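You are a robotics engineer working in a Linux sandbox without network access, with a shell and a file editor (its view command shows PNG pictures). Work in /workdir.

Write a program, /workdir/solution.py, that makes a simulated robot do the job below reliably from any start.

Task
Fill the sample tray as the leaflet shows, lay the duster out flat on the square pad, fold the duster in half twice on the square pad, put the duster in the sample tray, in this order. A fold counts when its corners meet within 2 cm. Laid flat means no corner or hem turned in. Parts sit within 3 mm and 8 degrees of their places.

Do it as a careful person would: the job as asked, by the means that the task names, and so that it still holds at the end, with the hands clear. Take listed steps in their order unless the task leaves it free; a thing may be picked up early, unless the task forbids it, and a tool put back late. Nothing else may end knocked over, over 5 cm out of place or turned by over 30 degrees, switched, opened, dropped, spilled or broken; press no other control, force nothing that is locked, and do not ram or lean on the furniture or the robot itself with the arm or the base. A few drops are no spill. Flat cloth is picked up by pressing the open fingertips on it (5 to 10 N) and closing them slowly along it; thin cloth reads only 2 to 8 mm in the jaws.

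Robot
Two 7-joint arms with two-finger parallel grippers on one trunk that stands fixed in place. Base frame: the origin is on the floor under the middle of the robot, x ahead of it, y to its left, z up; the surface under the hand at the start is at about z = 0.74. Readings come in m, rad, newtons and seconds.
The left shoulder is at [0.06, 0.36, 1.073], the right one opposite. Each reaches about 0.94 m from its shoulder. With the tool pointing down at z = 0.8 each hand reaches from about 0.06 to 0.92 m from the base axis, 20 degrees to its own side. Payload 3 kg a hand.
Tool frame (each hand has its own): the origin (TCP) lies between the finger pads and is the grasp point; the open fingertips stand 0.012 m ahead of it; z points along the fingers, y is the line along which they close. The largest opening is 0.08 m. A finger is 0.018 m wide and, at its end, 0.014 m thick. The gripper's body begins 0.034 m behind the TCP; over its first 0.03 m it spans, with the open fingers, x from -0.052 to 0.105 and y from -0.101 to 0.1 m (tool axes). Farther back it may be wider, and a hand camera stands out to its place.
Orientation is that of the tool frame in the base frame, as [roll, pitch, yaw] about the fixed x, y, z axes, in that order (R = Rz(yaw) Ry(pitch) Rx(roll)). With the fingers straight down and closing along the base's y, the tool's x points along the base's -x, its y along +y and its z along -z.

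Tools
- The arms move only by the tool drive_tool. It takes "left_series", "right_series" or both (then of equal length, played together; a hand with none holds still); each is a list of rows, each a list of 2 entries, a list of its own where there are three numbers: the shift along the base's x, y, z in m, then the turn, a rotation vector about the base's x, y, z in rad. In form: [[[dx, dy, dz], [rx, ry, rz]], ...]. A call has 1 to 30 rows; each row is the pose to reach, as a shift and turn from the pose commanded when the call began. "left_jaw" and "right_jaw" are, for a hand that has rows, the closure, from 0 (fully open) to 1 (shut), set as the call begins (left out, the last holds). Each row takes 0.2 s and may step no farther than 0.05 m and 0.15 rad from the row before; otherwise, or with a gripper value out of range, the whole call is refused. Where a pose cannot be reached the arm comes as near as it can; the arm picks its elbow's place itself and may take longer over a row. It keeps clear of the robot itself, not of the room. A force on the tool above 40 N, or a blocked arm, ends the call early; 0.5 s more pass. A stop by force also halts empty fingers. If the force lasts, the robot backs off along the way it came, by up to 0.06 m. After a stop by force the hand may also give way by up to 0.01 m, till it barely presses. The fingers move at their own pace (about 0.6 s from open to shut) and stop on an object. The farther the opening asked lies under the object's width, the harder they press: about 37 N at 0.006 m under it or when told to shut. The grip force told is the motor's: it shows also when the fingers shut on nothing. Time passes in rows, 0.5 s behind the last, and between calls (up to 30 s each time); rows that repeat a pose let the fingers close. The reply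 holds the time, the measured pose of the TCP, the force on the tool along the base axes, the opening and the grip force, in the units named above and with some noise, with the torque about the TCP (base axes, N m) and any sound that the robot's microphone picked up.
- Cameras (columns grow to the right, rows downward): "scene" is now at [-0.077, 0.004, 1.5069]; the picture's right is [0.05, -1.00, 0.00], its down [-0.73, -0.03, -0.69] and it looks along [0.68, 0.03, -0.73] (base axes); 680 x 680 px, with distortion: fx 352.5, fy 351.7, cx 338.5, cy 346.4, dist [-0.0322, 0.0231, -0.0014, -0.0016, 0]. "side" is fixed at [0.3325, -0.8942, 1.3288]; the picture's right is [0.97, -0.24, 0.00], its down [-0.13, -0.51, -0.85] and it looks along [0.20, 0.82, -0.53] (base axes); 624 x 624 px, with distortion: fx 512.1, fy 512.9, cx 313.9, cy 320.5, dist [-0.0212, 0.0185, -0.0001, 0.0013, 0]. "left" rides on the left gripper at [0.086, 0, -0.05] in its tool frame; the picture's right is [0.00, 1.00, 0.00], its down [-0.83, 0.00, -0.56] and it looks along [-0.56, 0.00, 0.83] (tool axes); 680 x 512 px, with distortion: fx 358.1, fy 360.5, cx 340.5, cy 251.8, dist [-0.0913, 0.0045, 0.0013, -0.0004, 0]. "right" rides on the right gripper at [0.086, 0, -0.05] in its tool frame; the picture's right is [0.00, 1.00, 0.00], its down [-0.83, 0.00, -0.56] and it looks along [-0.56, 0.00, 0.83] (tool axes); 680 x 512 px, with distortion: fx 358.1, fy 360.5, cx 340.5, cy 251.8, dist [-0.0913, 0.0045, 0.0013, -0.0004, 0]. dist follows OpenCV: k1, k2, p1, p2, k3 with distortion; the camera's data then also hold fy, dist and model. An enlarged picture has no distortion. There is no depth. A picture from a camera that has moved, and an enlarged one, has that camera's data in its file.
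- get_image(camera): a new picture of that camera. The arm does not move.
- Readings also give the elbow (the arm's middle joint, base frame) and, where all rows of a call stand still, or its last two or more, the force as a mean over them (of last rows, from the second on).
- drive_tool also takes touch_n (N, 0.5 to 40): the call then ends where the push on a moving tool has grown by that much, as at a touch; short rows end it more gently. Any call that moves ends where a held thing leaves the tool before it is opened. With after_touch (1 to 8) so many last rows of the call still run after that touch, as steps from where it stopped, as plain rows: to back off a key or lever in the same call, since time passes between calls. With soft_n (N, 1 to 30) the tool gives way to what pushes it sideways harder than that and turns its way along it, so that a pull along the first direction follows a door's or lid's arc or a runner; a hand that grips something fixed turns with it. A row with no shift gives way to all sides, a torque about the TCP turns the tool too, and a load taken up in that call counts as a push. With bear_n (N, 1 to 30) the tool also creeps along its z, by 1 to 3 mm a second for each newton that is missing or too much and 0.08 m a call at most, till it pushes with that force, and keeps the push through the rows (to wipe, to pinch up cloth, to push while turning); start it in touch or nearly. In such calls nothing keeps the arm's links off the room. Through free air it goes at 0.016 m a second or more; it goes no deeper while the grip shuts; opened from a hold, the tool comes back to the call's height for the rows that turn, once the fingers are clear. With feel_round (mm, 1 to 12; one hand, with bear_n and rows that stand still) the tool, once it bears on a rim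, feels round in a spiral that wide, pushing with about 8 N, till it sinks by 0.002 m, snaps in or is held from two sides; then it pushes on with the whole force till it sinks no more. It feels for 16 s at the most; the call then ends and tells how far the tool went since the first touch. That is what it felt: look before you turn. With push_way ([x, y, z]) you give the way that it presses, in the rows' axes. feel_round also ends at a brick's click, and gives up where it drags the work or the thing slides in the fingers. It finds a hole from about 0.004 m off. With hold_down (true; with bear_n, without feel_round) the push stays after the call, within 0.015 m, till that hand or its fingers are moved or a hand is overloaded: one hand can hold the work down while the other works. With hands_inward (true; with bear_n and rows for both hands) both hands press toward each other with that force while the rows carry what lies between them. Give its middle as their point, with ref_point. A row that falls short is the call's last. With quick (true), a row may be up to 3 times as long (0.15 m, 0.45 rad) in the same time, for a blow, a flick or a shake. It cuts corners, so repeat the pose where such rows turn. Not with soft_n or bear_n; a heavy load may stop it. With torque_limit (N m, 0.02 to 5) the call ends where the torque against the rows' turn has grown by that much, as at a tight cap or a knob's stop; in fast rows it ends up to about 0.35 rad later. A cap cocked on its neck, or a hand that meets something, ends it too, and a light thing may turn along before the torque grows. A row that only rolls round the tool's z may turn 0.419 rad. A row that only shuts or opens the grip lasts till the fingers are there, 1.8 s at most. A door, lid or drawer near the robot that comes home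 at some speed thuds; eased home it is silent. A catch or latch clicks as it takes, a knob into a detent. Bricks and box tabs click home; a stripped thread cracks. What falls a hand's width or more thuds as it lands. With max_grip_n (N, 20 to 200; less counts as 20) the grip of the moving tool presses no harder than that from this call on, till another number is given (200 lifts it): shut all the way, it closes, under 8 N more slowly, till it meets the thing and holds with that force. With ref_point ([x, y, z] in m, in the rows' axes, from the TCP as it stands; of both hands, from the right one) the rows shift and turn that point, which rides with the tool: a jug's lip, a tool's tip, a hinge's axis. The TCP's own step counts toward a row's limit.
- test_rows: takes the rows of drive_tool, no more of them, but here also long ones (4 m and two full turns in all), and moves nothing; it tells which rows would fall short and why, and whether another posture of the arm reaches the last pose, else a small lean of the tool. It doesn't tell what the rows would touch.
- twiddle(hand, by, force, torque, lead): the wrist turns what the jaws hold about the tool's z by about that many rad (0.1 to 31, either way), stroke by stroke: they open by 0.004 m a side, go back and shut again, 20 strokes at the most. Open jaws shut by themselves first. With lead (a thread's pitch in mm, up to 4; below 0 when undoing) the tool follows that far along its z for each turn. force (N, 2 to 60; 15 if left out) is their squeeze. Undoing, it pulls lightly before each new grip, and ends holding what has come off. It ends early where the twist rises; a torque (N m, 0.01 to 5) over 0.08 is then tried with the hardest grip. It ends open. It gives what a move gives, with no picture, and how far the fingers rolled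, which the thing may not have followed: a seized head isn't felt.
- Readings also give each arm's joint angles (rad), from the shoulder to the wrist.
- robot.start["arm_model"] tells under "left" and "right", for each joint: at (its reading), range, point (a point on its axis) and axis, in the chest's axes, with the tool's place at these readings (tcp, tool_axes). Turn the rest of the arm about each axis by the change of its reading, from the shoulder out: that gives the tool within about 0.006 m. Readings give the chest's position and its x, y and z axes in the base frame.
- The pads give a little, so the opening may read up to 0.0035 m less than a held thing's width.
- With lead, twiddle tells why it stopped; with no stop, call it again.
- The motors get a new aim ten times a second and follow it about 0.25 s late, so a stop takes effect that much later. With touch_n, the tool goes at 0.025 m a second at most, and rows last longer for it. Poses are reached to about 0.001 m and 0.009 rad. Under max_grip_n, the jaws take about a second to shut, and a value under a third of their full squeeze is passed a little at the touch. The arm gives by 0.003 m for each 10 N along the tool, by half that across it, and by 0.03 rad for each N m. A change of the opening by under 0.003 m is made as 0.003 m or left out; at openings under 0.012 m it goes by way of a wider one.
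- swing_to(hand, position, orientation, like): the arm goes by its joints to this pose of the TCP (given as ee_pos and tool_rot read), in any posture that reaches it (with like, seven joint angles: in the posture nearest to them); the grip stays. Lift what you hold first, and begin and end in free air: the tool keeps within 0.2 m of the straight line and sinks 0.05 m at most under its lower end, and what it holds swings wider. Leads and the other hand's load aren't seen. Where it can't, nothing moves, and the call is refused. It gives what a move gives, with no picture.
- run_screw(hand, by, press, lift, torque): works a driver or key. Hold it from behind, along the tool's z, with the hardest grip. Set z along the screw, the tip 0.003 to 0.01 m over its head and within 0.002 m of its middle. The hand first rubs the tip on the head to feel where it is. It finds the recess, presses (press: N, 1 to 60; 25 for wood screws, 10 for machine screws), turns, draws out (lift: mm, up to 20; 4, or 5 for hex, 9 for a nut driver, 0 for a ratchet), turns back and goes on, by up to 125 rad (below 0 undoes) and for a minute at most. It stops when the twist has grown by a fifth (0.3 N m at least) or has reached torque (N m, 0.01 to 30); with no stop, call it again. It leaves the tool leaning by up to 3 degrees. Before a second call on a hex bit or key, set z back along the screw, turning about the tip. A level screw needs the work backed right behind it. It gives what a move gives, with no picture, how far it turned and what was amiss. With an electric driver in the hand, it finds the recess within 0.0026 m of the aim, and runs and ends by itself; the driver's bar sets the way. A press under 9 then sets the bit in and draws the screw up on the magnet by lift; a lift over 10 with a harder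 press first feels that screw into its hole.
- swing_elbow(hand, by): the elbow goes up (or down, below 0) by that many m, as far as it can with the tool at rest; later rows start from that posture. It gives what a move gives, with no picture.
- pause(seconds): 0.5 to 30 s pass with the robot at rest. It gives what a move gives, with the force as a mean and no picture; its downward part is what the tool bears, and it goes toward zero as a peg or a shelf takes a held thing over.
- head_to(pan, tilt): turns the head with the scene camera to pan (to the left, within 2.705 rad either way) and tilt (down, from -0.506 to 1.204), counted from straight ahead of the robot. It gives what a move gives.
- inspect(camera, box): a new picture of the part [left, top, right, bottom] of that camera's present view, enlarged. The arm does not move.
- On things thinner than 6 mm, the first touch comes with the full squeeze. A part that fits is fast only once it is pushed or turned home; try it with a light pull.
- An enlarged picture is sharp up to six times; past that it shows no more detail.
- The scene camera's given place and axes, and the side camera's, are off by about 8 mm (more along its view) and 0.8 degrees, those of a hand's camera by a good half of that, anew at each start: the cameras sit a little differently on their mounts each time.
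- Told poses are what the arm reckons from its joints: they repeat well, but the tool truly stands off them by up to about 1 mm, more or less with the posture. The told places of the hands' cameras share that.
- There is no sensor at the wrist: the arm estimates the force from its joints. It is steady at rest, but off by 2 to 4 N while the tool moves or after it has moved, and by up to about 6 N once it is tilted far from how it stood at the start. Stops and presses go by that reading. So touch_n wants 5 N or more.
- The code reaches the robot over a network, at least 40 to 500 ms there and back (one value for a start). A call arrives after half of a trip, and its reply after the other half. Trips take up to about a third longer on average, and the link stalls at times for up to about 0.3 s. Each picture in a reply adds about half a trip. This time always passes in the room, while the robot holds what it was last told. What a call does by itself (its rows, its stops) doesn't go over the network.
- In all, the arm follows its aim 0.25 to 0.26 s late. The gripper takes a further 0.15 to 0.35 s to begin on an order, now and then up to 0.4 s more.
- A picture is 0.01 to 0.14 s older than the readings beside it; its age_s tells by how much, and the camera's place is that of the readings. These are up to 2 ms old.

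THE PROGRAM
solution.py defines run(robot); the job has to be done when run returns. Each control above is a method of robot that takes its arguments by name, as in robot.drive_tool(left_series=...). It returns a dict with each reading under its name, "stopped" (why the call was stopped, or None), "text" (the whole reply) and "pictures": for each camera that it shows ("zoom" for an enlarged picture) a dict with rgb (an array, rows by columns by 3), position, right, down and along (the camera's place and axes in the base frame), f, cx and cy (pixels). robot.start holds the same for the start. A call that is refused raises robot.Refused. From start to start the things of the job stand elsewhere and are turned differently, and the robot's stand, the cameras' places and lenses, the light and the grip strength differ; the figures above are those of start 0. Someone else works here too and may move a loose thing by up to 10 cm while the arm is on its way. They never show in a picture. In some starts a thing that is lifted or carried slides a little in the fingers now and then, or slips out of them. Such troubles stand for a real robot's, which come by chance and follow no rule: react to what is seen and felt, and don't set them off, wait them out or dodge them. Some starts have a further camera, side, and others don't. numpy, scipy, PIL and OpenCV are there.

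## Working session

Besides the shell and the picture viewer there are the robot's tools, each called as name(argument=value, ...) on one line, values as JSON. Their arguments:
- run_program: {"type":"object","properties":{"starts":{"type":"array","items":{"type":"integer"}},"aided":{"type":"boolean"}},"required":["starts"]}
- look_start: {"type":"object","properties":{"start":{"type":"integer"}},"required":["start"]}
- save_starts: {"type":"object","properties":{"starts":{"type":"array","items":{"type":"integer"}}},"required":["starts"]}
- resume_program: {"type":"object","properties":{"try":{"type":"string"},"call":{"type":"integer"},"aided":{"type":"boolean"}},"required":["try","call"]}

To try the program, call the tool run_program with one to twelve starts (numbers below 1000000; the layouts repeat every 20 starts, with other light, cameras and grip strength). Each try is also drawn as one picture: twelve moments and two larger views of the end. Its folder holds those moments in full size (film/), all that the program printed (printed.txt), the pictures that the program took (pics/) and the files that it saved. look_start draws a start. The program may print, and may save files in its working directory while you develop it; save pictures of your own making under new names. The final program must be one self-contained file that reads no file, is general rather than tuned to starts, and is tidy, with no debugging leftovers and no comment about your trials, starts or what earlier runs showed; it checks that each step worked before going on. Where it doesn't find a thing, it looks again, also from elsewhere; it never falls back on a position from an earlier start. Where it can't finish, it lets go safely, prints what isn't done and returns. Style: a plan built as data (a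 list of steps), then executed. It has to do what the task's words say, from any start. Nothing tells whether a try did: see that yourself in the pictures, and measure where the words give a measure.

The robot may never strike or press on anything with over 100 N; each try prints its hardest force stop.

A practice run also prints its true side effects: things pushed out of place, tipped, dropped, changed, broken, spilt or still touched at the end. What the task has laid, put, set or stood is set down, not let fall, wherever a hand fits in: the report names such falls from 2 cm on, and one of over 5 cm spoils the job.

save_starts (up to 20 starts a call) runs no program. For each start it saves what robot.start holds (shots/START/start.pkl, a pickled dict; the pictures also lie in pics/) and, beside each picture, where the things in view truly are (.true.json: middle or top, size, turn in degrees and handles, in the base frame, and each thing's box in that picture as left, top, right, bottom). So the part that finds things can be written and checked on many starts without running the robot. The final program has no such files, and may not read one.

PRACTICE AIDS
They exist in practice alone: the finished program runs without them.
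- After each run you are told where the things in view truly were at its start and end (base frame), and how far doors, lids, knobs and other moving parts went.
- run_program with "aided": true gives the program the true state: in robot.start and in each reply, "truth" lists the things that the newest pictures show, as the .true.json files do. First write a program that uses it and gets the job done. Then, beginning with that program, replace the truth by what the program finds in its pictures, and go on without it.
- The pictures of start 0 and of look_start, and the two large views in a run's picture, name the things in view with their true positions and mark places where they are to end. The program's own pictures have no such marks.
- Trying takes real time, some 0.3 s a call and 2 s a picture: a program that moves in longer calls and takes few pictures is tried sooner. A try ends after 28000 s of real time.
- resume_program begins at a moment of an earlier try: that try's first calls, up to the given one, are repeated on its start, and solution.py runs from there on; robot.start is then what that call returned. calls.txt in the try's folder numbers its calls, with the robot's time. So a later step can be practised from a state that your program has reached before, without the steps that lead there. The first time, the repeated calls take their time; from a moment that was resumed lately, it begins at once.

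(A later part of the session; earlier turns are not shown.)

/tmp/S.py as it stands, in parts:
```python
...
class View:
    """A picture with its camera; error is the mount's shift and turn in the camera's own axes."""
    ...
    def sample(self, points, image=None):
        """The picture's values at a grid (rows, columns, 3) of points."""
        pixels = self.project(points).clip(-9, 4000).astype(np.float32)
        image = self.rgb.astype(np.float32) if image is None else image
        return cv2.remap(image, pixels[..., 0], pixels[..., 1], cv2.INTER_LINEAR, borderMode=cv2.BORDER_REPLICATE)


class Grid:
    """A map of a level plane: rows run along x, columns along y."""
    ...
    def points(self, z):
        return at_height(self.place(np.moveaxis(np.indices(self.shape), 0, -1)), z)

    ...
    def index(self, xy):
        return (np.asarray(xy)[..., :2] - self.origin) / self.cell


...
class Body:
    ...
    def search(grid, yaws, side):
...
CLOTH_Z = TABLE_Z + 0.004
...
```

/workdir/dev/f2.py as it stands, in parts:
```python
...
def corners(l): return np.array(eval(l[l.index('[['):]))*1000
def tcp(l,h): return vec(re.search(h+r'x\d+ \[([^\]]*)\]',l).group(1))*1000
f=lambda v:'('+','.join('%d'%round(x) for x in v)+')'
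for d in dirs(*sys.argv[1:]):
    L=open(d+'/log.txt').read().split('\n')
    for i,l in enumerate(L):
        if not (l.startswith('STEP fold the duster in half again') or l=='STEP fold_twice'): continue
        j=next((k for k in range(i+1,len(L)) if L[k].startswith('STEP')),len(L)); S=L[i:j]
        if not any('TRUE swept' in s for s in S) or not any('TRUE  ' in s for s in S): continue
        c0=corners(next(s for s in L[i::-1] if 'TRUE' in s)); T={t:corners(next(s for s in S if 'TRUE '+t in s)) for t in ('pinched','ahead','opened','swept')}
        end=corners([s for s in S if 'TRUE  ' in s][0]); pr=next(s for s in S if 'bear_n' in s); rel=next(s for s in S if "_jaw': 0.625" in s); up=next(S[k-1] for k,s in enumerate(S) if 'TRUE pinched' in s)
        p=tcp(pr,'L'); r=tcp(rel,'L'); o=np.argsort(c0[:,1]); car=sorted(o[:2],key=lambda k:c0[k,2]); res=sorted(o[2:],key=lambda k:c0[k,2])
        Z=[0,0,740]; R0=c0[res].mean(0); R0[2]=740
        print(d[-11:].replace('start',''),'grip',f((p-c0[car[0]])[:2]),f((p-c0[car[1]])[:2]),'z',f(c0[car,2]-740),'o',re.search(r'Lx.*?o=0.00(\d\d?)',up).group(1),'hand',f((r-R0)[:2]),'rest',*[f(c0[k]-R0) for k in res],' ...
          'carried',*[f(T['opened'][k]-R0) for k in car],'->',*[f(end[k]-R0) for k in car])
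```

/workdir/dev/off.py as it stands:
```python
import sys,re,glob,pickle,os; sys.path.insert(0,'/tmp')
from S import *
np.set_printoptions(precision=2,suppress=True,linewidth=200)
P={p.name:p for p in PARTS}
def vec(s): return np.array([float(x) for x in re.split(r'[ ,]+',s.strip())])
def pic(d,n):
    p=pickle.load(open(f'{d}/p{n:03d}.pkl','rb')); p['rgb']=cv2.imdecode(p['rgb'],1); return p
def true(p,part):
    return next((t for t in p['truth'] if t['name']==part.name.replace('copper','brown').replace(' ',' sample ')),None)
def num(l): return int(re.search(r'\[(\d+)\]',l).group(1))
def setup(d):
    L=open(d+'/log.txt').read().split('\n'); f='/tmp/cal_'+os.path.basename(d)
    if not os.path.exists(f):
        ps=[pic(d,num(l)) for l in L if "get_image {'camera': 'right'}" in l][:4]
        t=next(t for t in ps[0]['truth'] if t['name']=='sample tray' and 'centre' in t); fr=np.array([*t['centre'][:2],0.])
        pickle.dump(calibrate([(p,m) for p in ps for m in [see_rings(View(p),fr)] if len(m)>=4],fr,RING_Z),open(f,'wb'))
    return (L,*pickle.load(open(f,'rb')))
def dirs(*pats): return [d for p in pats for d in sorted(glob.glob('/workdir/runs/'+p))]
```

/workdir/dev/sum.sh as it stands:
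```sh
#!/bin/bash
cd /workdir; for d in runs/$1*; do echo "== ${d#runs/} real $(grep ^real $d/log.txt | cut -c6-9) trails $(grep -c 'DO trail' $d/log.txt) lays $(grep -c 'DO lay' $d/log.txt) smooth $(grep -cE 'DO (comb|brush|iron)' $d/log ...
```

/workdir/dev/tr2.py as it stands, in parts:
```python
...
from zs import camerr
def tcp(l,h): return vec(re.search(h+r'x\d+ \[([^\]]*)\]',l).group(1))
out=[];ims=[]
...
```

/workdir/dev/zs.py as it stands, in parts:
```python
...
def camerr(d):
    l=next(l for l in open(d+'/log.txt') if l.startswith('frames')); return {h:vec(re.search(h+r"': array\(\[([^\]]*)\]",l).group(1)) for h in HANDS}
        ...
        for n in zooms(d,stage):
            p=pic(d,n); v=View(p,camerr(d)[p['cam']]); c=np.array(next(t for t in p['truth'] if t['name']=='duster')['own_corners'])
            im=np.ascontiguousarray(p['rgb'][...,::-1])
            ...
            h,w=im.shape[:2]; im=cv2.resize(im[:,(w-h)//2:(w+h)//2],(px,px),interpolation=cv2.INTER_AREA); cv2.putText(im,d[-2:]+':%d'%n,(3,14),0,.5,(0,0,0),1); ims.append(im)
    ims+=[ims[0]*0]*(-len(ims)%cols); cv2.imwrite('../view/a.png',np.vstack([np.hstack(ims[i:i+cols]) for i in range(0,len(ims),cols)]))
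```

run_program(starts=[65,70,78,69,81,82,84,86,87,91,93,96], aided=true)

```text
start 65: the program ran to its end; ended at 895 s after 498 calls; force stops 3, the hardest at 40 N; side effects: none; picture: runs/062_start65/film.png
truly, at the start (base frame, m): gold sample reflector middle [0.662, -0.368, 0.754], turned -24.0 degrees; white sample reflector middle [0.563, -0.459, 0.754], turned 171.0 degrees; silver sample reflector middle [0.473, -0.375, 0.754], turned 46.0 degrees; brown sample reflector middle [0.493, -0.476, 0.754], turned -20.0 degrees; black sample reflector middle [0.553, -0.37, 0.754], turned -75.0 degrees; blue sample lens middle [0.527, -0.556, 0.751], turned 13.0 degrees; pink sample lens middle [0.312, -0.359, 0.751], turned 172.0 degrees; red sample lens middle [0.409, -0.382, 0.751], turned -80.0 degrees; purple sample lens middle [0.414, -0.431, 0.751], turned 4.0 degrees; yellow sample lens middle [0.585, -0.535, 0.751], turned -35.0 degrees; green sample lens middle [0.732, -0.387, 0.751], turned -2.0 degrees; duster middle [0.439, 0.455, 0.754], its own corners [[0.385, 0.525, 0.741], [0.364, 0.448, 0.741], [0.515, 0.386, 0.741], [0.49, 0.529, 0.741]], 39% lying open; square pad top [0.45, 0.175, 0.742], turned -90.0 degrees; sample tray top [0.516, -0.16, 0.745], turned -90.0 degrees; sample tray middle [0.45, -0.16, 0.754], turned -90.0 degrees; sample tray leaflet middle [0.78, -0.095, 0.873], turned -102.0 degrees
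truly, at the end (base frame, m): gold sample reflector middle [0.662, -0.368, 0.754], turned -24.0 degrees; white sample reflector middle [0.563, -0.459, 0.754], turned 171.0 degrees; silver sample reflector middle [0.473, -0.375, 0.754], turned 46.0 degrees; brown sample reflector middle [0.493, -0.476, 0.754], turned -20.0 degrees; black sample reflector middle [0.553, -0.37, 0.754], turned -75.0 degrees; blue sample lens middle [0.527, -0.556, 0.751], turned 13.0 degrees; pink sample lens middle [0.312, -0.359, 0.751], turned 172.0 degrees; red sample lens middle [0.409, -0.382, 0.751], turned -80.0 degrees; purple sample lens middle [0.414, -0.431, 0.751], turned 4.0 degrees; yellow sample lens middle [0.585, -0.535, 0.751], turned -35.0 degrees; green sample lens middle [0.732, -0.387, 0.751], turned -2.0 degrees; duster middle [0.423, 0.372, 0.753], its own corners [[0.452, 0.352, 0.768], [0.407, 0.429, 0.761], [0.467, 0.265, 0.75], [0.398, 0.26, 0.763]], 34% lying open; square pad top [0.45, 0.175, 0.742], turned -90.0 degrees; sample tray top [0.517, -0.16, 0.745], turned -90.0 degrees; sample tray middle [0.45, -0.16, 0.754], turned -90.0 degrees; sample tray leaflet middle [0.784, -0.095, 0.873], turned -102.0 degrees
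EXC ^^^^^^^^^^^^^^
  File "solution.py", line 216, in call
    reply = getattr(self.robot, control)(**arguments)
  File "solution.py", line 1817, in g
    if time.time()-_T0>CAP: raise SystemError('real time cap')
                            ^^^^^^^^^^^^^^^^^^^^^^^^^^^^^^^^^^
SystemError: real time cap

start 70: the program ran to its end; ended at 828 s after 429 calls; force stops 6, the hardest at 40 N; side effects: st cloth is still touched; picture: runs/062_start70/film.png
truly, at the start (base frame, m): gold sample reflector middle [0.471, -0.571, 0.754], turned 68.0 degrees; white sample reflector middle [0.452, -0.386, 0.754], turned -6.0 degrees; silver sample reflector middle [0.486, -0.483, 0.754], turned -15.0 degrees; brown sample reflector middle [0.573, -0.569, 0.754], turned -80.0 degrees; black sample reflector middle [0.526, -0.41, 0.754], turned 75.0 degrees; blue sample lens middle [0.393, -0.5, 0.751], turned -168.0 degrees; pink sample lens middle [0.712, -0.486, 0.751], turned -154.0 degrees; red sample lens middle [0.284, -0.575, 0.751], turned 152.0 degrees; purple sample lens middle [0.621, -0.484, 0.751], turned -177.0 degrees; yellow sample lens middle [0.309, -0.458, 0.751], turned -21.0 degrees; green sample lens middle [0.378, -0.438, 0.751], turned 17.0 degrees; duster middle [0.503, 0.403, 0.757], its own corners [[0.461, 0.494, 0.741], [0.445, 0.395, 0.741], [0.584, 0.317, 0.741], [0.595, 0.478, 0.741]], 35% lying open; square pad top [0.45, 0.125, 0.742], turned -90.0 degrees; sample tray top [0.517, -0.21, 0.745], turned -90.0 degrees; sample tray middle [0.45, -0.21, 0.754], turned -90.0 degrees
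truly, at the end (base frame, m): gold sample reflector middle [0.471, -0.571, 0.754], turned 68.0 degrees; white sample reflector middle [0.452, -0.386, 0.754], turned -6.0 degrees; silver sample reflector middle [0.486, -0.483, 0.754], turned -15.0 degrees; brown sample reflector middle [0.573, -0.569, 0.754], turned -80.0 degrees; black sample reflector middle [0.526, -0.41, 0.754], turned 75.0 degrees; blue sample lens middle [0.393, -0.5, 0.751], turned -168.0 degrees; pink sample lens middle [0.712, -0.486, 0.751], turned -154.0 degrees; red sample lens middle [0.284, -0.575, 0.751], turned 152.0 degrees; purple sample lens middle [0.621, -0.484, 0.751], turned -177.0 degrees; yellow sample lens middle [0.309, -0.458, 0.751], turned -21.0 degrees; green sample lens middle [0.378, -0.438, 0.751], turned 17.0 degrees; duster middle [0.442, 0.31, 0.753], its own corners [[0.493, 0.151, 0.761], [0.38, 0.235, 0.759], [0.437, 0.405, 0.78], [0.443, 0.319, 0.741]], 36% lying open; square pad top [0.45, 0.125, 0.742], turned -90.0 degrees; sample tray top [0.517, -0.21, 0.745], turned -90.0 degrees; folded blue t-shirt middle [0.498, 0.773, 0.769], turned -89.0 degrees; folded blue t-shirt middle [0.505, 0.776, 0.749], turned -91.0 degrees
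EXC ^^^^^^^^^^^^^^
  File "solution.py", line 216, in call
    reply = getattr(self.robot, control)(**arguments)
  File "solution.py", line 1817, in g
    if time.time()-_T0>CAP: raise SystemError('real time cap')
                            ^^^^^^^^^^^^^^^^^^^^^^^^^^^^^^^^^^
SystemError: real time cap

start 78: the program ran to its end; ended at 794 s after 337 calls; force stops 1, the hardest at 40 N; side effects: st cloth is still touched; picture: runs/062_start78/film.png
truly, at the start (base frame, m): gold sample reflector middle [0.439, -0.37, 0.754], turned -171.0 degrees; white sample reflector middle [0.654, -0.461, 0.754], turned -2.0 degrees; silver sample reflector middle [0.748, -0.429, 0.754], turned 1.0 degrees; brown sample reflector middle [0.443, -0.453, 0.754], turned -119.0 degrees; black sample reflector middle [0.84, -0.473, 0.754], turned 156.0 degrees; blue sample lens middle [0.703, -0.335, 0.751], turned -85.0 degrees; pink sample lens middle [0.446, -0.524, 0.751], turned 167.0 degrees; red sample lens middle [0.695, -0.402, 0.751], turned -179.0 degrees; purple sample lens middle [0.586, -0.501, 0.751], turned -89.0 degrees; yellow sample lens middle [0.623, -0.348, 0.751], turned 114.0 degrees; green sample lens middle [0.761, -0.48, 0.751], turned 8.0 degrees; duster middle [0.561, 0.469, 0.754], its own corners [[0.496, 0.54, 0.741], [0.491, 0.46, 0.741], [0.647, 0.394, 0.742], [0.665, 0.535, 0.742]], 40% lying open; square pad top [0.6, 0.175, 0.742], turned -90.0 degrees; sample tray top [0.667, -0.16, 0.745], turned -90.0 degrees; sample tray middle [0.6, -0.16, 0.754], turned -90.0 degrees
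truly, at the end (base frame, m): gold sample reflector middle [0.439, -0.37, 0.754], turned -171.0 degrees; white sample reflector middle [0.654, -0.461, 0.754], turned -2.0 degrees; silver sample reflector middle [0.748, -0.429, 0.754], turned 1.0 degrees; brown sample reflector middle [0.443, -0.453, 0.754], turned -119.0 degrees; black sample reflector middle [0.84, -0.473, 0.754], turned 156.0 degrees; blue sample lens middle [0.703, -0.335, 0.751], turned -85.0 degrees; pink sample lens middle [0.446, -0.524, 0.751], turned 167.0 degrees; red sample lens middle [0.695, -0.402, 0.751], turned -179.0 degrees; purple sample lens middle [0.586, -0.501, 0.751], turned -89.0 degrees; yellow sample lens middle [0.623, -0.348, 0.751], turned 114.0 degrees; green sample lens middle [0.761, -0.48, 0.751], turned 8.0 degrees; duster middle [0.635, 0.174, 0.746], its own corners [[0.726, 0.304, 0.759], [0.523, 0.289, 0.743], [0.52, 0.119, 0.755], [0.711, 0.069, 0.745]], 71% lying open; square pad top [0.6, 0.175, 0.742], turned -90.0 degrees; sample tray top [0.667, -0.16, 0.745], turned -90.0 degrees; sample tray middle [0.6, -0.16, 0.754], turned -90.0 degrees; sample tray leaflet middle [0.92, -0.16, 0.873], turned -80.0 degrees
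EXC ^^^^^^^^^^^^^^
  File "solution.py", line 216, in call
    reply = getattr(self.robot, control)(**arguments)
  File "solution.py", line 1817, in g
    if time.time()-_T0>CAP: raise SystemError('real time cap')
                            ^^^^^^^^^^^^^^^^^^^^^^^^^^^^^^^^^^
SystemError: real time cap

start 69: the program ran to its end; ended at 903 s after 432 calls; force stops 0; side effects: st cloth is still touched; picture: runs/062_start69/film.png
truly, at the start (base frame, m): gold sample reflector middle [0.403, -0.516, 0.754], turned 93.0 degrees; white sample reflector middle [0.588, -0.691, 0.754], turned 176.0 degrees; silver sample reflector middle [0.64, -0.62, 0.754], turned -170.0 degrees; brown sample reflector middle [0.352, -0.6, 0.754], turned -20.0 degrees; black sample reflector middle [0.592, -0.52, 0.754], turned -40.0 degrees; blue sample lens middle [0.444, -0.597, 0.751], turned -105.0 degrees; pink sample lens middle [0.464, -0.529, 0.751], turned -118.0 degrees; red sample lens middle [0.425, -0.712, 0.751], turned 39.0 degrees; purple sample lens middle [0.662, -0.501, 0.751], turned 139.0 degrees; yellow sample lens middle [0.525, -0.718, 0.751], turned -156.0 degrees; green sample lens middle [0.677, -0.557, 0.751], turned 18.0 degrees; duster middle [0.541, 0.327, 0.756], its own corners [[0.516, 0.395, 0.741], [0.475, 0.328, 0.742], [0.597, 0.248, 0.741], [0.651, 0.41, 0.745]], 37% lying open; square pad top [0.5, 0.025, 0.742], turned -90.0 degrees; sample tray top [0.567, -0.31, 0.745], turned -90.0 degrees; sample tray middle [0.5, -0.31, 0.754], turned -90.0 degrees
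truly, at the end (base frame, m): gold sample reflector middle [0.403, -0.516, 0.754], turned 93.0 degrees; white sample reflector middle [0.588, -0.691, 0.754], turned 176.0 degrees; silver sample reflector middle [0.64, -0.62, 0.754], turned -170.0 degrees; brown sample reflector middle [0.352, -0.6, 0.754], turned -20.0 degrees; black sample reflector middle [0.592, -0.52, 0.754], turned -40.0 degrees; blue sample lens middle [0.444, -0.597, 0.751], turned -105.0 degrees; pink sample lens middle [0.464, -0.529, 0.751], turned -118.0 degrees; red sample lens middle [0.425, -0.712, 0.751], turned 39.0 degrees; purple sample lens middle [0.662, -0.501, 0.751], turned 139.0 degrees; yellow sample lens middle [0.525, -0.718, 0.751], turned -156.0 degrees; green sample lens middle [0.677, -0.557, 0.751], turned 18.0 degrees; duster middle [0.591, 0.092, 0.748], its own corners [[0.656, 0.15, 0.763], [0.649, 0.157, 0.754], [0.65, 0.156, 0.744], [0.649, 0.154, 0.743]], 23% lying open; square pad top [0.5, 0.025, 0.742], turned -90.0 degrees; sample tray top [0.567, -0.31, 0.745], turned -90.0 degrees; folded blue t-shirt middle [0.548, 0.673, 0.769], turned -89.0 degrees; strap box middle [0.3, 0.755, 0.751], turned -95.0 degrees
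EXC ^^^^^^^^^^^^^^
  File "solution.py", line 216, in call
    reply = getattr(self.robot, control)(**arguments)
  File "solution.py", line 1817, in g
    if time.time()-_T0>CAP: raise SystemError('real time cap')
                            ^^^^^^^^^^^^^^^^^^^^^^^^^^^^^^^^^^
SystemError: real time cap

start 81: the program ran to its end; ended at 1095 s after 505 calls; force stops 2, the hardest at 40 N; side effects: st cloth is still touched; picture: runs/062_start81/film.png
truly, at the start (base frame, m): gold sample reflector middle [0.341, -0.322, 0.754], turned -174.0 degrees; white sample reflector middle [0.451, -0.336, 0.754], turned 88.0 degrees; silver sample reflector middle [0.64, -0.443, 0.754], turned 44.0 degrees; brown sample reflector middle [0.504, -0.482, 0.754], turned 103.0 degrees; black sample reflector middle [0.69, -0.352, 0.754], turned 105.0 degrees; blue sample lens middle [0.579, -0.446, 0.751], turned -49.0 degrees; pink sample lens middle [0.524, -0.355, 0.751], turned 136.0 degrees; red sample lens middle [0.4, -0.471, 0.751], turned 146.0 degrees; purple sample lens middle [0.599, -0.296, 0.751], turned -114.0 degrees; yellow sample lens middle [0.534, -0.3, 0.751], turned -91.0 degrees; green sample lens middle [0.709, -0.179, 0.751], turned -37.0 degrees; duster middle [0.49, 0.508, 0.754], its own corners [[0.47, 0.59, 0.741], [0.415, 0.528, 0.741], [0.545, 0.42, 0.743], [0.608, 0.482, 0.741]], 36% lying open; square pad top [0.5, 0.225, 0.742], turned -90.0 degrees; sample tray top [0.566, -0.11, 0.745], turned -90.0 degrees; sample tray middle [0.5, -0.11, 0.754], turned -90.0 degrees; sample tray leaflet middle [0.85, -0.162, 0.873], turned -90.0 degrees
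truly, at the end (base frame, m): gold sample reflector middle [0.341, -0.322, 0.754], turned -174.0 degrees; white sample reflector middle [0.451, -0.336, 0.754], turned 88.0 degrees; silver sample reflector middle [0.64, -0.443, 0.754], turned 44.0 degrees; brown sample reflector middle [0.504, -0.482, 0.754], turned 103.0 degrees; black sample reflector middle [0.69, -0.352, 0.754], turned 105.0 degrees; blue sample lens middle [0.579, -0.446, 0.751], turned -49.0 degrees; pink sample lens middle [0.524, -0.355, 0.751], turned 136.0 degrees; red sample lens middle [0.4, -0.471, 0.751], turned 146.0 degrees; purple sample lens middle [0.599, -0.296, 0.751], turned -114.0 degrees; yellow sample lens middle [0.534, -0.3, 0.751], turned -91.0 degrees; green sample lens middle [0.709, -0.179, 0.751], turned -37.0 degrees; duster middle [0.455, 0.099, 0.971], its own corners [[0.442, 0.099, 1.129], [0.373, 0.13, 0.938], [0.513, 0.111, 0.812], [0.388, 0.105, 0.907]], 14% lying open; square pad top [0.5, 0.225, 0.742], turned -90.0 degrees; sample tray top [0.567, -0.11, 0.745], turned -90.0 degrees; sample tray middle [0.5, -0.11, 0.754], turned -90.0 degrees; sample tray leaflet middle [0.85, -0.162, 0.873], turned -90.0 degrees
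EXC ^^^^^^^^^^^^^^
  File "solution.py", line 216, in call
    reply = getattr(self.robot, control)(**arguments)
  File "solution.py", line 1817, in g
    if time.time()-_T0>CAP: raise SystemError('real time cap')
                            ^^^^^^^^^^^^^^^^^^^^^^^^^^^^^^^^^^
SystemError: real time cap

start 82: the program ran to its end; ended at 936 s after 486 calls; force stops 1, the hardest at 40 N; side effects: st cloth is still touched; picture: runs/062_start82/film.png
truly, at the start (base frame, m): gold sample reflector middle [0.539, -0.476, 0.754], turned -6.0 degrees; white sample reflector middle [0.646, -0.527, 0.754], turned 93.0 degrees; silver sample reflector middle [0.682, -0.46, 0.754], turned 156.0 degrees; brown sample reflector middle [0.566, -0.406, 0.754], turned 7.0 degrees; black sample reflector middle [0.762, -0.51, 0.754], turned 175.0 degrees; blue sample lens middle [0.435, -0.469, 0.751], turned 5.0 degrees; pink sample lens middle [0.504, -0.555, 0.751], turned -31.0 degrees; red sample lens middle [0.651, -0.597, 0.751], turned 165.0 degrees; purple sample lens middle [0.754, -0.396, 0.751], turned -12.0 degrees; yellow sample lens middle [0.442, -0.559, 0.751], turned 164.0 degrees; green sample lens middle [0.702, -0.572, 0.751], turned 26.0 degrees; duster middle [0.624, 0.401, 0.755], its own corners [[0.551, 0.478, 0.741], [0.566, 0.385, 0.741], [0.704, 0.328, 0.742], [0.696, 0.498, 0.741]], 36% lying open; square pad top [0.55, 0.125, 0.742], turned -90.0 degrees; sample tray top [0.617, -0.21, 0.745], turned -90.0 degrees; sample tray middle [0.55, -0.21, 0.754], turned -90.0 degrees; sample tray leaflet middle [0.87, -0.14, 0.873], turned -81.0 degrees
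truly, at the end (base frame, m): gold sample reflector middle [0.539, -0.476, 0.754], turned -6.0 degrees; white sample reflector middle [0.646, -0.527, 0.754], turned 93.0 degrees; silver sample reflector middle [0.682, -0.46, 0.754], turned 156.0 degrees; brown sample reflector middle [0.566, -0.406, 0.754], turned 7.0 degrees; black sample reflector middle [0.762, -0.51, 0.754], turned 175.0 degrees; blue sample lens middle [0.435, -0.469, 0.751], turned 5.0 degrees; pink sample lens middle [0.504, -0.555, 0.751], turned -31.0 degrees; red sample lens middle [0.651, -0.597, 0.751], turned 165.0 degrees; purple sample lens middle [0.754, -0.396, 0.751], turned -12.0 degrees; yellow sample lens middle [0.442, -0.559, 0.751], turned 164.0 degrees; green sample lens middle [0.702, -0.572, 0.751], turned 26.0 degrees; duster middle [0.496, 0.386, 0.753], its own corners [[0.544, 0.327, 0.747], [0.483, 0.479, 0.751], [0.437, 0.344, 0.754], [0.488, 0.421, 0.744]], 18% lying open; square pad top [0.55, 0.125, 0.742], turned -90.0 degrees; sample tray top [0.617, -0.21, 0.745], turned -90.0 degrees; sample tray middle [0.55, -0.21, 0.754], turned -90.0 degrees
EXC ^^^^^^^^^^^^^^
  File "solution.py", line 216, in call
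    reply = getattr(self.robot, control)(**arguments)
  File "solution.py", line 1817, in g
    if time.time()-_T0>CAP: raise SystemError('real time cap')
                            ^^^^^^^^^^^^^^^^^^^^^^^^^^^^^^^^^^
SystemError: real time cap

start 84: the program ran to its end; ended at 1020 s after 527 calls; force stops 0; side effects: st cloth is still touched; picture: runs/062_start84/film.png
truly, at the start (base frame, m): gold sample reflector middle [0.468, -0.597, 0.754], turned 18.0 degrees; white sample reflector middle [0.519, -0.444, 0.754], turned 56.0 degrees; silver sample reflector middle [0.601, -0.529, 0.754], turned -172.0 degrees; brown sample reflector middle [0.811, -0.596, 0.754], turned -89.0 degrees; black sample reflector middle [0.678, -0.451, 0.754], turned 96.0 degrees; blue sample lens middle [0.601, -0.454, 0.751], turned -30.0 degrees; pink sample lens middle [0.587, -0.636, 0.751], turned -44.0 degrees; red sample lens middle [0.666, -0.517, 0.751], turned -114.0 degrees; purple sample lens middle [0.804, -0.455, 0.751], turned -56.0 degrees; yellow sample lens middle [0.758, -0.506, 0.751], turned -74.0 degrees; green sample lens middle [0.744, -0.442, 0.751], turned 13.0 degrees; duster middle [0.691, 0.379, 0.756], its own corners [[0.671, 0.45, 0.741], [0.63, 0.378, 0.741], [0.721, 0.273, 0.741], [0.817, 0.391, 0.741]], 30% lying open; square pad top [0.6, 0.075, 0.742], turned -90.0 degrees; sample tray top [0.667, -0.26, 0.745], turned -90.0 degrees
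truly, at the end (base frame, m): gold sample reflector middle [0.468, -0.597, 0.754], turned 18.0 degrees; white sample reflector middle [0.519, -0.444, 0.754], turned 56.0 degrees; silver sample reflector middle [0.601, -0.529, 0.754], turned -172.0 degrees; brown sample reflector middle [0.811, -0.596, 0.754], turned -89.0 degrees; black sample reflector middle [0.678, -0.451, 0.754], turned 96.0 degrees; blue sample lens middle [0.601, -0.454, 0.751], turned -30.0 degrees; pink sample lens middle [0.587, -0.636, 0.751], turned -44.0 degrees; red sample lens middle [0.666, -0.517, 0.751], turned -114.0 degrees; purple sample lens middle [0.804, -0.455, 0.751], turned -56.0 degrees; yellow sample lens middle [0.758, -0.506, 0.751], turned -74.0 degrees; green sample lens middle [0.744, -0.442, 0.751], turned 13.0 degrees; duster middle [0.654, 0.077, 0.746], its own corners [[0.724, 0.207, 0.749], [0.722, 0.204, 0.75], [0.712, -0.058, 0.75], [0.71, -0.058, 0.743]], 48% lying open; square pad top [0.6, 0.075, 0.742], turned -90.0 degrees; sample tray top [0.667, -0.26, 0.745], turned -90.0 degrees; sample tray middle [0.6, -0.26, 0.754], turned -90.0 degrees; sample tray leaflet middle [0.949, -0.224, 0.873], turned -93.0 degrees
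EXC ^^^^^^^^^^^^^^
  File "solution.py", line 216, in call
    reply = getattr(self.robot, control)(**arguments)
  File "solution.py", line 1817, in g
    if time.time()-_T0>CAP: raise SystemError('real time cap')
                            ^^^^^^^^^^^^^^^^^^^^^^^^^^^^^^^^^^
SystemError: real time cap

start 86: the program ran to its end; ended at 797 s after 310 calls; force stops 2, the hardest at 40 N; side effects: st cloth is still touched; picture: runs/062_start86/film.png
truly, at the start (base frame, m): gold sample reflector middle [0.518, -0.546, 0.754], turned -168.0 degrees; white sample reflector middle [0.451, -0.338, 0.754], turned -7.0 degrees; silver sample reflector middle [0.53, -0.448, 0.754], turned 41.0 degrees; brown sample reflector middle [0.664, -0.529, 0.754], turned 33.0 degrees; black sample reflector middle [0.694, -0.379, 0.754], turned -6.0 degrees; blue sample lens middle [0.427, -0.431, 0.751], turned -57.0 degrees; pink sample lens middle [0.532, -0.363, 0.751], turned -107.0 degrees; red sample lens middle [0.339, -0.449, 0.751], turned -4.0 degrees; purple sample lens middle [0.354, -0.385, 0.751], turned 97.0 degrees; yellow sample lens middle [0.389, -0.337, 0.751], turned -97.0 degrees; green sample lens middle [0.606, -0.384, 0.751], turned 66.0 degrees; duster middle [0.594, 0.476, 0.753], its own corners [[0.541, 0.539, 0.741], [0.518, 0.456, 0.742], [0.674, 0.396, 0.741], [0.636, 0.492, 0.748]], 39% lying open; square pad top [0.5, 0.175, 0.742], turned -90.0 degrees; sample tray top [0.567, -0.16, 0.745], turned -90.0 degrees; sample tray middle [0.5, -0.16, 0.754], turned -90.0 degrees; sample tray leaflet middle [0.856, -0.18, 0.873], turned -86.0 degrees
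truly, at the end (base frame, m): gold sample reflector middle [0.518, -0.546, 0.754], turned -168.0 degrees; white sample reflector middle [0.451, -0.338, 0.754], turned -7.0 degrees; silver sample reflector middle [0.53, -0.448, 0.754], turned 41.0 degrees; brown sample reflector middle [0.664, -0.529, 0.754], turned 33.0 degrees; black sample reflector middle [0.694, -0.379, 0.754], turned -6.0 degrees; blue sample lens middle [0.427, -0.431, 0.751], turned -57.0 degrees; pink sample lens middle [0.532, -0.363, 0.751], turned -107.0 degrees; red sample lens middle [0.339, -0.449, 0.751], turned -4.0 degrees; purple sample lens middle [0.354, -0.385, 0.751], turned 97.0 degrees; yellow sample lens middle [0.389, -0.337, 0.751], turned -97.0 degrees; green sample lens middle [0.606, -0.384, 0.751], turned 66.0 degrees; duster middle [0.596, 0.226, 0.752], its own corners [[0.506, 0.213, 0.761], [0.565, 0.107, 0.753], [0.525, 0.309, 0.755], [0.676, 0.369, 0.76]], 39% lying open; square pad top [0.5, 0.175, 0.742], turned -90.0 degrees; sample tray top [0.567, -0.16, 0.745], turned -90.0 degrees; sample tray middle [0.5, -0.16, 0.754], turned -90.0 degrees; sample tray leaflet middle [0.856, -0.18, 0.873], turned -86.0 degrees
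EXC ^^^^^^^^^^^^^^
  File "solution.py", line 216, in call
    reply = getattr(self.robot, control)(**arguments)
  File "solution.py", line 1817, in g
    if time.time()-_T0>CAP: raise SystemError('real time cap')
                            ^^^^^^^^^^^^^^^^^^^^^^^^^^^^^^^^^^
SystemError: real time cap

start 87: the program ran to its end; ended at 881 s after 424 calls; force stops 1, the hardest at 40 N; side effects: st cloth is still touched; picture: runs/062_start87/film.png
truly, at the start (base frame, m): gold sample reflector middle [0.659, -0.483, 0.754], turned -38.0 degrees; white sample reflector middle [0.581, -0.412, 0.754], turned -178.0 degrees; silver sample reflector middle [0.67, -0.411, 0.754], turned 2.0 degrees; brown sample reflector middle [0.752, -0.504, 0.754], turned -116.0 degrees; black sample reflector middle [0.772, -0.576, 0.754], turned 33.0 degrees; blue sample lens middle [0.861, -0.372, 0.751], turned -32.0 degrees; pink sample lens middle [0.536, -0.612, 0.751], turned 116.0 degrees; red sample lens middle [0.488, -0.448, 0.751], turned 12.0 degrees; purple sample lens middle [0.726, -0.4, 0.751], turned 127.0 degrees; yellow sample lens middle [0.526, -0.539, 0.751], turned 51.0 degrees; green sample lens middle [0.822, -0.47, 0.751], turned -4.0 degrees; duster middle [0.685, 0.425, 0.755], its own corners [[0.637, 0.495, 0.741], [0.615, 0.421, 0.741], [0.773, 0.329, 0.741], [0.798, 0.502, 0.742]], 45% lying open; square pad top [0.65, 0.125, 0.742], turned -90.0 degrees; sample tray top [0.717, -0.21, 0.745], turned -90.0 degrees; sample tray middle [0.65, -0.21, 0.754], turned -90.0 degrees
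truly, at the end (base frame, m): gold sample reflector middle [0.659, -0.483, 0.754], turned -38.0 degrees; white sample reflector middle [0.581, -0.412, 0.754], turned -178.0 degrees; silver sample reflector middle [0.67, -0.411, 0.754], turned 2.0 degrees; brown sample reflector middle [0.752, -0.504, 0.754], turned -116.0 degrees; black sample reflector middle [0.772, -0.576, 0.754], turned 33.0 degrees; blue sample lens middle [0.861, -0.372, 0.751], turned -32.0 degrees; pink sample lens middle [0.536, -0.612, 0.751], turned 116.0 degrees; red sample lens middle [0.488, -0.448, 0.751], turned 12.0 degrees; purple sample lens middle [0.726, -0.4, 0.751], turned 127.0 degrees; yellow sample lens middle [0.526, -0.539, 0.751], turned 51.0 degrees; green sample lens middle [0.822, -0.47, 0.751], turned -4.0 degrees; duster middle [0.705, -0.227, 0.755], its own corners [[0.76, -0.158, 0.754], [0.741, -0.155, 0.747], [0.771, -0.174, 0.759], [0.753, -0.156, 0.751]], 22% lying open; square pad top [0.65, 0.125, 0.742], turned -90.0 degrees; sample tray top [0.717, -0.21, 0.745], turned -90.0 degrees; sample tray middle [0.65, -0.21, 0.754], turned -90.0 degrees; sample tray leaflet middle [1.009, -0.128, 0.873], turned -92.0 degrees
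EXC ^^^^^^^^^^^^^^
  File "solution.py", line 216, in call
    reply = getattr(self.robot, control)(**arguments)
  File "solution.py", line 1817, in g
    if time.time()-_T0>CAP: raise SystemError('real time cap')
                            ^^^^^^^^^^^^^^^^^^^^^^^^^^^^^^^^^^
SystemError: real time cap

start 91: the program ran to its end; ended at 977 s after 409 calls; force stops 0; side effects: none; picture: runs/062_start91/film.png
truly, at the start (base frame, m): gold sample reflector middle [0.49, -0.545, 0.754], turned 99.0 degrees; white sample reflector middle [0.678, -0.72, 0.754], turned 157.0 degrees; silver sample reflector middle [0.561, -0.74, 0.754], turned 34.0 degrees; brown sample reflector middle [0.769, -0.7, 0.754], turned -94.0 degrees; black sample reflector middle [0.641, -0.634, 0.754], turned -49.0 degrees; blue sample lens middle [0.528, -0.605, 0.751], turned 145.0 degrees; pink sample lens middle [0.433, -0.588, 0.751], turned 96.0 degrees; red sample lens middle [0.449, -0.643, 0.751], turned 15.0 degrees; purple sample lens middle [0.622, -0.568, 0.751], turned 154.0 degrees; yellow sample lens middle [0.7, -0.64, 0.751], turned -108.0 degrees; green sample lens middle [0.455, -0.699, 0.751], turned -101.0 degrees; duster middle [0.574, 0.249, 0.753], its own corners [[0.523, 0.324, 0.741], [0.504, 0.244, 0.741], [0.651, 0.176, 0.741], [0.681, 0.311, 0.741]], 39% lying open; square pad top [0.6, -0.025, 0.742], turned -90.0 degrees; sample tray top [0.667, -0.36, 0.745], turned -90.0 degrees
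truly, at the end (base frame, m): gold sample reflector middle [0.49, -0.545, 0.754], turned 99.0 degrees; white sample reflector middle [0.678, -0.72, 0.754], turned 157.0 degrees; silver sample reflector middle [0.561, -0.74, 0.754], turned 34.0 degrees; brown sample reflector middle [0.769, -0.7, 0.754], turned -94.0 degrees; black sample reflector middle [0.641, -0.634, 0.754], turned -49.0 degrees; blue sample lens middle [0.528, -0.605, 0.751], turned 145.0 degrees; pink sample lens middle [0.433, -0.588, 0.751], turned 96.0 degrees; red sample lens middle [0.449, -0.643, 0.751], turned 15.0 degrees; purple sample lens middle [0.622, -0.568, 0.751], turned 154.0 degrees; yellow sample lens middle [0.7, -0.64, 0.751], turned -108.0 degrees; green sample lens middle [0.455, -0.699, 0.751], turned -101.0 degrees; duster middle [0.63, 0.065, 0.751], its own corners [[0.599, -0.112, 0.748], [0.539, 0.096, 0.748], [0.707, 0.165, 0.742], [0.623, 0.054, 0.747]], 38% lying open; square pad top [0.6, -0.025, 0.742], turned -90.0 degrees; sample tray top [0.667, -0.36, 0.745], turned -90.0 degrees; sample tray middle [0.6, -0.36, 0.754], turned -90.0 degrees; sample tray leaflet middle [0.941, -0.434, 0.873], turned -89.0 degrees
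EXC ^^^^^^^^^^^^^^
  File "solution.py", line 216, in call
    reply = getattr(self.robot, control)(**arguments)
  File "solution.py", line 1817, in g
    if time.time()-_T0>CAP: raise SystemError('real time cap')
                            ^^^^^^^^^^^^^^^^^^^^^^^^^^^^^^^^^^
SystemError: real time cap

start 93: the program ran to its end; ended at 882 s after 433 calls; force stops 0; side effects: st cloth is still touched; picture: runs/062_start93/film.png
truly, at the start (base frame, m): gold sample reflector middle [0.465, -0.304, 0.754], turned 103.0 degrees; white sample reflector middle [0.679, -0.359, 0.754], turned -10.0 degrees; silver sample reflector middle [0.539, -0.424, 0.754], turned -81.0 degrees; brown sample reflector middle [0.734, -0.429, 0.754], turned 148.0 degrees; black sample reflector middle [0.632, -0.454, 0.754], turned 172.0 degrees; blue sample lens middle [0.423, -0.377, 0.751], turned 22.0 degrees; pink sample lens middle [0.527, -0.485, 0.751], turned 3.0 degrees; red sample lens middle [0.43, -0.483, 0.751], turned -92.0 degrees; purple sample lens middle [0.815, -0.26, 0.751], turned 72.0 degrees; yellow sample lens middle [0.745, -0.353, 0.751], turned -120.0 degrees; green sample lens middle [0.537, -0.306, 0.751], turned -25.0 degrees; duster middle [0.65, 0.514, 0.756], its own corners [[0.545, 0.549, 0.741], [0.579, 0.503, 0.741], [0.739, 0.455, 0.741], [0.69, 0.639, 0.741]], 40% lying open; square pad top [0.6, 0.225, 0.742], turned -90.0 degrees; sample tray top [0.667, -0.11, 0.745], turned -90.0 degrees; sample tray middle [0.6, -0.11, 0.754], turned -90.0 degrees
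truly, at the end (base frame, m): gold sample reflector middle [0.465, -0.304, 0.754], turned 103.0 degrees; white sample reflector middle [0.679, -0.359, 0.754], turned -10.0 degrees; silver sample reflector middle [0.539, -0.424, 0.754], turned -81.0 degrees; brown sample reflector middle [0.734, -0.429, 0.754], turned 148.0 degrees; black sample reflector middle [0.632, -0.454, 0.754], turned 172.0 degrees; blue sample lens middle [0.423, -0.377, 0.751], turned 22.0 degrees; pink sample lens middle [0.527, -0.485, 0.751], turned 3.0 degrees; red sample lens middle [0.43, -0.483, 0.751], turned -92.0 degrees; purple sample lens middle [0.815, -0.26, 0.751], turned 72.0 degrees; yellow sample lens middle [0.745, -0.353, 0.751], turned -120.0 degrees; green sample lens middle [0.537, -0.306, 0.751], turned -25.0 degrees; duster middle [0.395, 0.381, 0.938], its own corners [[0.418, 0.306, 0.933], [0.445, 0.51, 0.992], [0.409, 0.389, 0.827], [0.321, 0.247, 0.99]], 32% lying open; square pad top [0.6, 0.225, 0.742], turned -90.0 degrees; sample tray top [0.667, -0.11, 0.745], turned -90.0 degrees
EXC ^^^^^^^^^^^^^^
  File "solution.py", line 216, in call
    reply = getattr(self.robot, control)(**arguments)
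  File "solution.py", line 1817, in g
    if time.time()-_T0>CAP: raise SystemError('real time cap')
                            ^^^^^^^^^^^^^^^^^^^^^^^^^^^^^^^^^^
SystemError: real time cap

start 96: the program ran to its end; ended at 1101 s after 548 calls; force stops 0; side effects: st cloth is still touched; picture: runs/062_start96/film.png
truly, at the start (base frame, m): gold sample reflector middle [0.388, -0.466, 0.754], turned -158.0 degrees; white sample reflector middle [0.498, -0.457, 0.754], turned 97.0 degrees; silver sample reflector middle [0.441, -0.605, 0.754], turned 123.0 degrees; brown sample reflector middle [0.752, -0.435, 0.754], turned 164.0 degrees; black sample reflector middle [0.529, -0.636, 0.754], turned -19.0 degrees; blue sample lens middle [0.451, -0.515, 0.751], turned -108.0 degrees; pink sample lens middle [0.656, -0.464, 0.751], turned -37.0 degrees; red sample lens middle [0.618, -0.606, 0.751], turned -51.0 degrees; purple sample lens middle [0.554, -0.491, 0.751], turned -179.0 degrees; yellow sample lens middle [0.776, -0.488, 0.751], turned 3.0 degrees; green sample lens middle [0.79, -0.549, 0.751], turned -151.0 degrees; duster middle [0.636, 0.357, 0.753], its own corners [[0.561, 0.407, 0.741], [0.57, 0.332, 0.741], [0.725, 0.305, 0.741], [0.746, 0.436, 0.741]], 36% lying open; square pad top [0.55, 0.075, 0.742], turned -90.0 degrees; sample tray top [0.617, -0.26, 0.745], turned -90.0 degrees; sample tray middle [0.55, -0.26, 0.754], turned -90.0 degrees
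truly, at the end (base frame, m): gold sample reflector middle [0.388, -0.466, 0.754], turned -158.0 degrees; white sample reflector middle [0.498, -0.457, 0.754], turned 97.0 degrees; silver sample reflector middle [0.441, -0.605, 0.754], turned 123.0 degrees; brown sample reflector middle [0.752, -0.435, 0.754], turned 164.0 degrees; black sample reflector middle [0.529, -0.636, 0.754], turned -19.0 degrees; blue sample lens middle [0.451, -0.515, 0.751], turned -108.0 degrees; pink sample lens middle [0.656, -0.464, 0.751], turned -37.0 degrees; red sample lens middle [0.618, -0.606, 0.751], turned -51.0 degrees; purple sample lens middle [0.554, -0.491, 0.751], turned -179.0 degrees; yellow sample lens middle [0.776, -0.488, 0.751], turned 3.0 degrees; green sample lens middle [0.79, -0.549, 0.751], turned -151.0 degrees; duster middle [0.634, 0.08, 0.746], its own corners [[0.69, 0.209, 0.746], [0.669, -0.043, 0.743], [0.69, -0.051, 0.766], [0.709, 0.205, 0.743]], 49% lying open; square pad top [0.55, 0.075, 0.742], turned -90.0 degrees; sample tray top [0.617, -0.26, 0.745], turned -90.0 degrees; sample tray middle [0.55, -0.26, 0.754], turned -90.0 degrees; sample tray leaflet middle [0.912, -0.263, 0.873], turned -93.0 degrees
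EXC ^^^^^^^^^^^^^^
  File "solution.py", line 216, in call
    reply = getattr(self.robot, control)(**arguments)
  File "solution.py", line 1817, in g
    if time.time()-_T0>CAP: raise SystemError('real time cap')
                            ^^^^^^^^^^^^^^^^^^^^^^^^^^^^^^^^^^
SystemError: real time cap
```

```bash
cd /workdir; dev/sum.sh 062 | grep -v -E "real time cap"; cd dev; cat ../src/*.py > /tmp/S.py; sed -i "s/for t in ('pinched','ahead','opened','swept')/for t in ('pinched','opened','swept')/" f2.py; python f2.py '062*'; for d in ../runs/062*; do echo ${d: -2} $(grep -E "NOTE trail|DO lay|STEP lay" $d/log.txt | sed -E 's/  NOTE trail 0.//; s/  DO lay/L/; s/STEP lay.*/|/'); done
```

```text
== 062_start65 real 2700 trails 5 lays 6 smooth 6 swings 9 lay22 fold198 fold226 put255 lay280
   1   NOTE clings left 0.09333333333333334
   2 Laying the duster out: the pinch did not take the cloth
== 062_start69 real 2701 trails 5 lays 6 smooth 6 swings 11 lay22 fold370 fold396 put422
   1   NOTE clings left 0.10666666666666667
   1   NOTE clings left 0.1111111111111111
== 062_start70 real 2700 trails 7 lays 2 smooth 1 swings 7 lay22 fold102 fold132 put160 lay185
== 062_start78 real 2721 trails 4 lays 9 smooth 0 swings 6 lay23
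== 062_start81 real 2704 trails 4 lays 4 smooth 7 swings 13 lay23 fold91 fold118 put146 lay171 fold432 lay462
   1   NOTE clings left 0.06222222222222222
   1 Could not fold the duster in half: the corners do not meet.
   1 Laying the duster out: the pinch did not take the cloth
== 062_start82 real 2703 trails 4 lays 3 smooth 9 swings 7 lay22 fold325 fold354 put380 lay406
   1 Laying the duster out: the duster slipped or the hands were stopped
== 062_start84 real 2700 trails 2 lays 3 smooth 11 swings 22 lay23 fold183 fold212 put241 lay268 fold506
   1   NOTE clings right 0.06222222222222222
== 062_start86 real 2715 trails 6 lays 2 smooth 0 swings 3 lay22
== 062_start87 real 2712 trails 3 lays 4 smooth 3 swings 11 lay23 fold106 fold134 put161 lay188 fold355 fold383 put411
== 062_start91 real 2702 trails 5 lays 2 smooth 2 swings 13 lay35 fold244 fold274 put302 lay329
   1 Could not measure the pad: the views of the left camera do not agree.
== 062_start93 real 2699 trails 3 lays 2 smooth 3 swings 10 lay23 fold91 fold118 put146 lay173 fold269 fold296 put324 lay351
   1   NOTE clings left 0.035555555555555556
== 062_start96 real 2700 trails 3 lays 3 smooth 11 swings 16 lay23 fold98 fold126 put153 lay180 fold507 fold537
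   4   NOTE clings left 0.03111111111111111
   1   NOTE clings left 0.04
   1   NOTE clings right 0.04
062_65 grip (-59,12) (-58,15) z (3,12) o 32 hand (-58,-38) rest (2,2,12) (-2,-2,14) -> (4,0,11) (2,-4,11) carried (-3,-28,39) (0,-28,49) -> (-2,-9,12) (-6,9,11)
062_69 grip (-64,14) (-56,12) z (7,14) o 4 hand (-58,-38) rest (-1,0,3) (1,0,8) -> (-2,-1,3) (0,0,4) carried (6,-41,34) (-4,-31,42) -> (6,-5,23) (-1,1,14)
062_70 grip (-59,15) (-56,17) z (3,9) o 36 hand (-57,-38) rest (0,0,10) (0,0,13) -> (4,-2,5) (4,-2,6) carried (-2,2,18) (-2,7,14) -> (0,12,13) (0,12,7)
062_81 grip (-54,16) (-56,20) z (7,10) o 34 hand (-59,-41) rest (-4,3,3) (4,-3,6) -> (-4,1,3) (4,-6,7) carried (-6,-37,34) (2,-41,42) -> (-3,-11,9) (-4,4,12)
062_82 grip (-58,17) (-51,9) z (4,10) o 41 hand (-60,-36) rest (-1,0,11) (1,0,11) -> (-1,-3,6) (4,-4,7) carried (-1,-42,49) (-8,-32,41) -> (1,-8,20) (-5,-9,15)
062_84 grip (-55,15) (-59,15) z (9,10) o 35 hand (-57,-36) rest (0,1,3) (0,-1,16) -> (2,0,3) (0,0,11) carried (-6,-16,49) (-8,-19,45) -> (-3,1,14) (1,-7,11)
062_87 grip (-60,17) (-51,15) z (8,17) o 36 hand (-53,-35) rest (2,-1,8) (-2,1,8) -> (4,-4,4) (-2,-2,4) carried (0,4,15) (0,7,6) -> (2,5,9) (2,8,3)
062_87 grip (-58,18) (-52,16) z (7,20) o 29 hand (-52,-36) rest (-6,3,3) (6,-3,16) -> (-6,3,3) (12,-3,10) carried (10,-28,33) (4,-18,41) -> (14,-16,17) (4,3,5)
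062_91 grip (-46,19) (-49,13) z (5,20) o 36 hand (-67,-30) rest (2,-10,5) (-2,10,7) -> (2,-12,3) (-4,8,6) carried (-44,-58,41) (-22,-30,60) -> (-34,20,15) (-18,22,7)
062_93 grip (-58,19) (-58,18) z (3,7) o 35 hand (-57,-43) rest (6,-4,3) (-6,4,3) -> (7,-4,3) (-5,2,3) carried (2,-14,25) (3,-8,16) -> (3,-8,17) (5,-4,11)
062_93 grip (-56,17) (-59,16) z (9,9) o 37 hand (-58,-37) rest (2,0,3) (-2,0,13) -> (4,-1,3) (-2,-1,12) carried (-8,-29,46) (0,-28,39) -> (-4,1,16) (4,-10,14)
062_96 grip (-59,16) (-58,19) z (3,12) o 34 hand (-57,-34) rest (1,-3,11) (-1,3,11) -> (2,-6,7) (2,1,6) carried (4,-15,19) (1,-2,14) -> (6,-14,13) (3,-2,10)
65 | 249 L L | 224 282 213 274 L L L L 205 262 22
69 | 263 L 3 L 258 L 26 L 271 L L
70 | 259 L | 256 L 252 253 128 114 209 237 196 316 222 326
78 | 252 L L L L 225 22 287 L 207 191 312 195 136 261 L L L L
81 | 23 L | 211 312 241 325 223 274 L L | L 19
82 | 233 287 L 186 218 285 L L | 166 301 132
84 | 186 216 216 305 L | 233 268 L L
86 | 264 L 224 318 179 298 271 201 33 198 283 L 258 244 285
87 | 236 27 L | 134 278 L 266 L L
91 | 246 L 286 22 327 214 315 251 L | 099 221 272
93 | 256 L | 28 L | 119 322 203 297
96 | 255 L | 168 317 201 341 271 L L
```

```bash
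cd /workdir/dev; cat > tr3.py <<'E'
# overhead pictures of the trails that were let go, with the next pinch
from off import *
from zs import camerr
def tcp(l,h): return vec(re.search(h+r'x\d+ \[([^\]]*)\]',l).group(1))
lo,hi,cols=float(sys.argv[1]),float(sys.argv[2]),int(sys.argv[3]); out=[]
for d in dirs(*sys.argv[4:]):
    L=open(d+'/log.txt').read().split('\n'); T=[i for i,l in enumerate(L) if 'NOTE trail' in l]
    for a,b in zip(T,T[1:]):
        ln=float(L[a].split()[-1])
        if not lo<ln<hi or any('DO ' in l for l in L[a:b]): continue
        k=next(i for i in range(a,b) if L[i].startswith('  SHAPE')); p=pic(d,num(L[k])); v=View(p,camerr(d)[p['cam']]); c=np.array(next(t for t in p['truth'] if t['name']=='duster')['own_corners'])
        g=Grid((c.max(0)+c.min(0))/2,np.array([.11,.2]),.0012); im=np.ascontiguousarray(v.sample(g.points(CLOTH_Z)).astype(np.uint8)[...,::-1])
        for q in c: cv2.circle(im,tuple(int(x) for x in g.index(q)[::-1]),3,(255,0,0),1)
        q=tcp(next(l for l in L[k:b] if 'bear_n' in l),'L'); cv2.circle(im,tuple(int(x) for x in g.index(q)[::-1]),3,(0,255,0),2)
        im=np.ascontiguousarray(im[::-1,::-1]); cv2.putText(im,d[-2:]+':%d %.3f > %s'%(num(L[k]),ln,L[b].split()[-1]),(3,14),0,.5,(0,255,255),1); out.append(im)
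out=out[:30]; out+=[out[0]*0]*(-len(out)%cols); cv2.imwrite('../view/a.png',np.vstack([np.hstack(out[i:i+cols]) for i in range(0,len(out),cols)]))
E
python tr3.py .3 .4 5 '062*'
```

```text
(no output)
```

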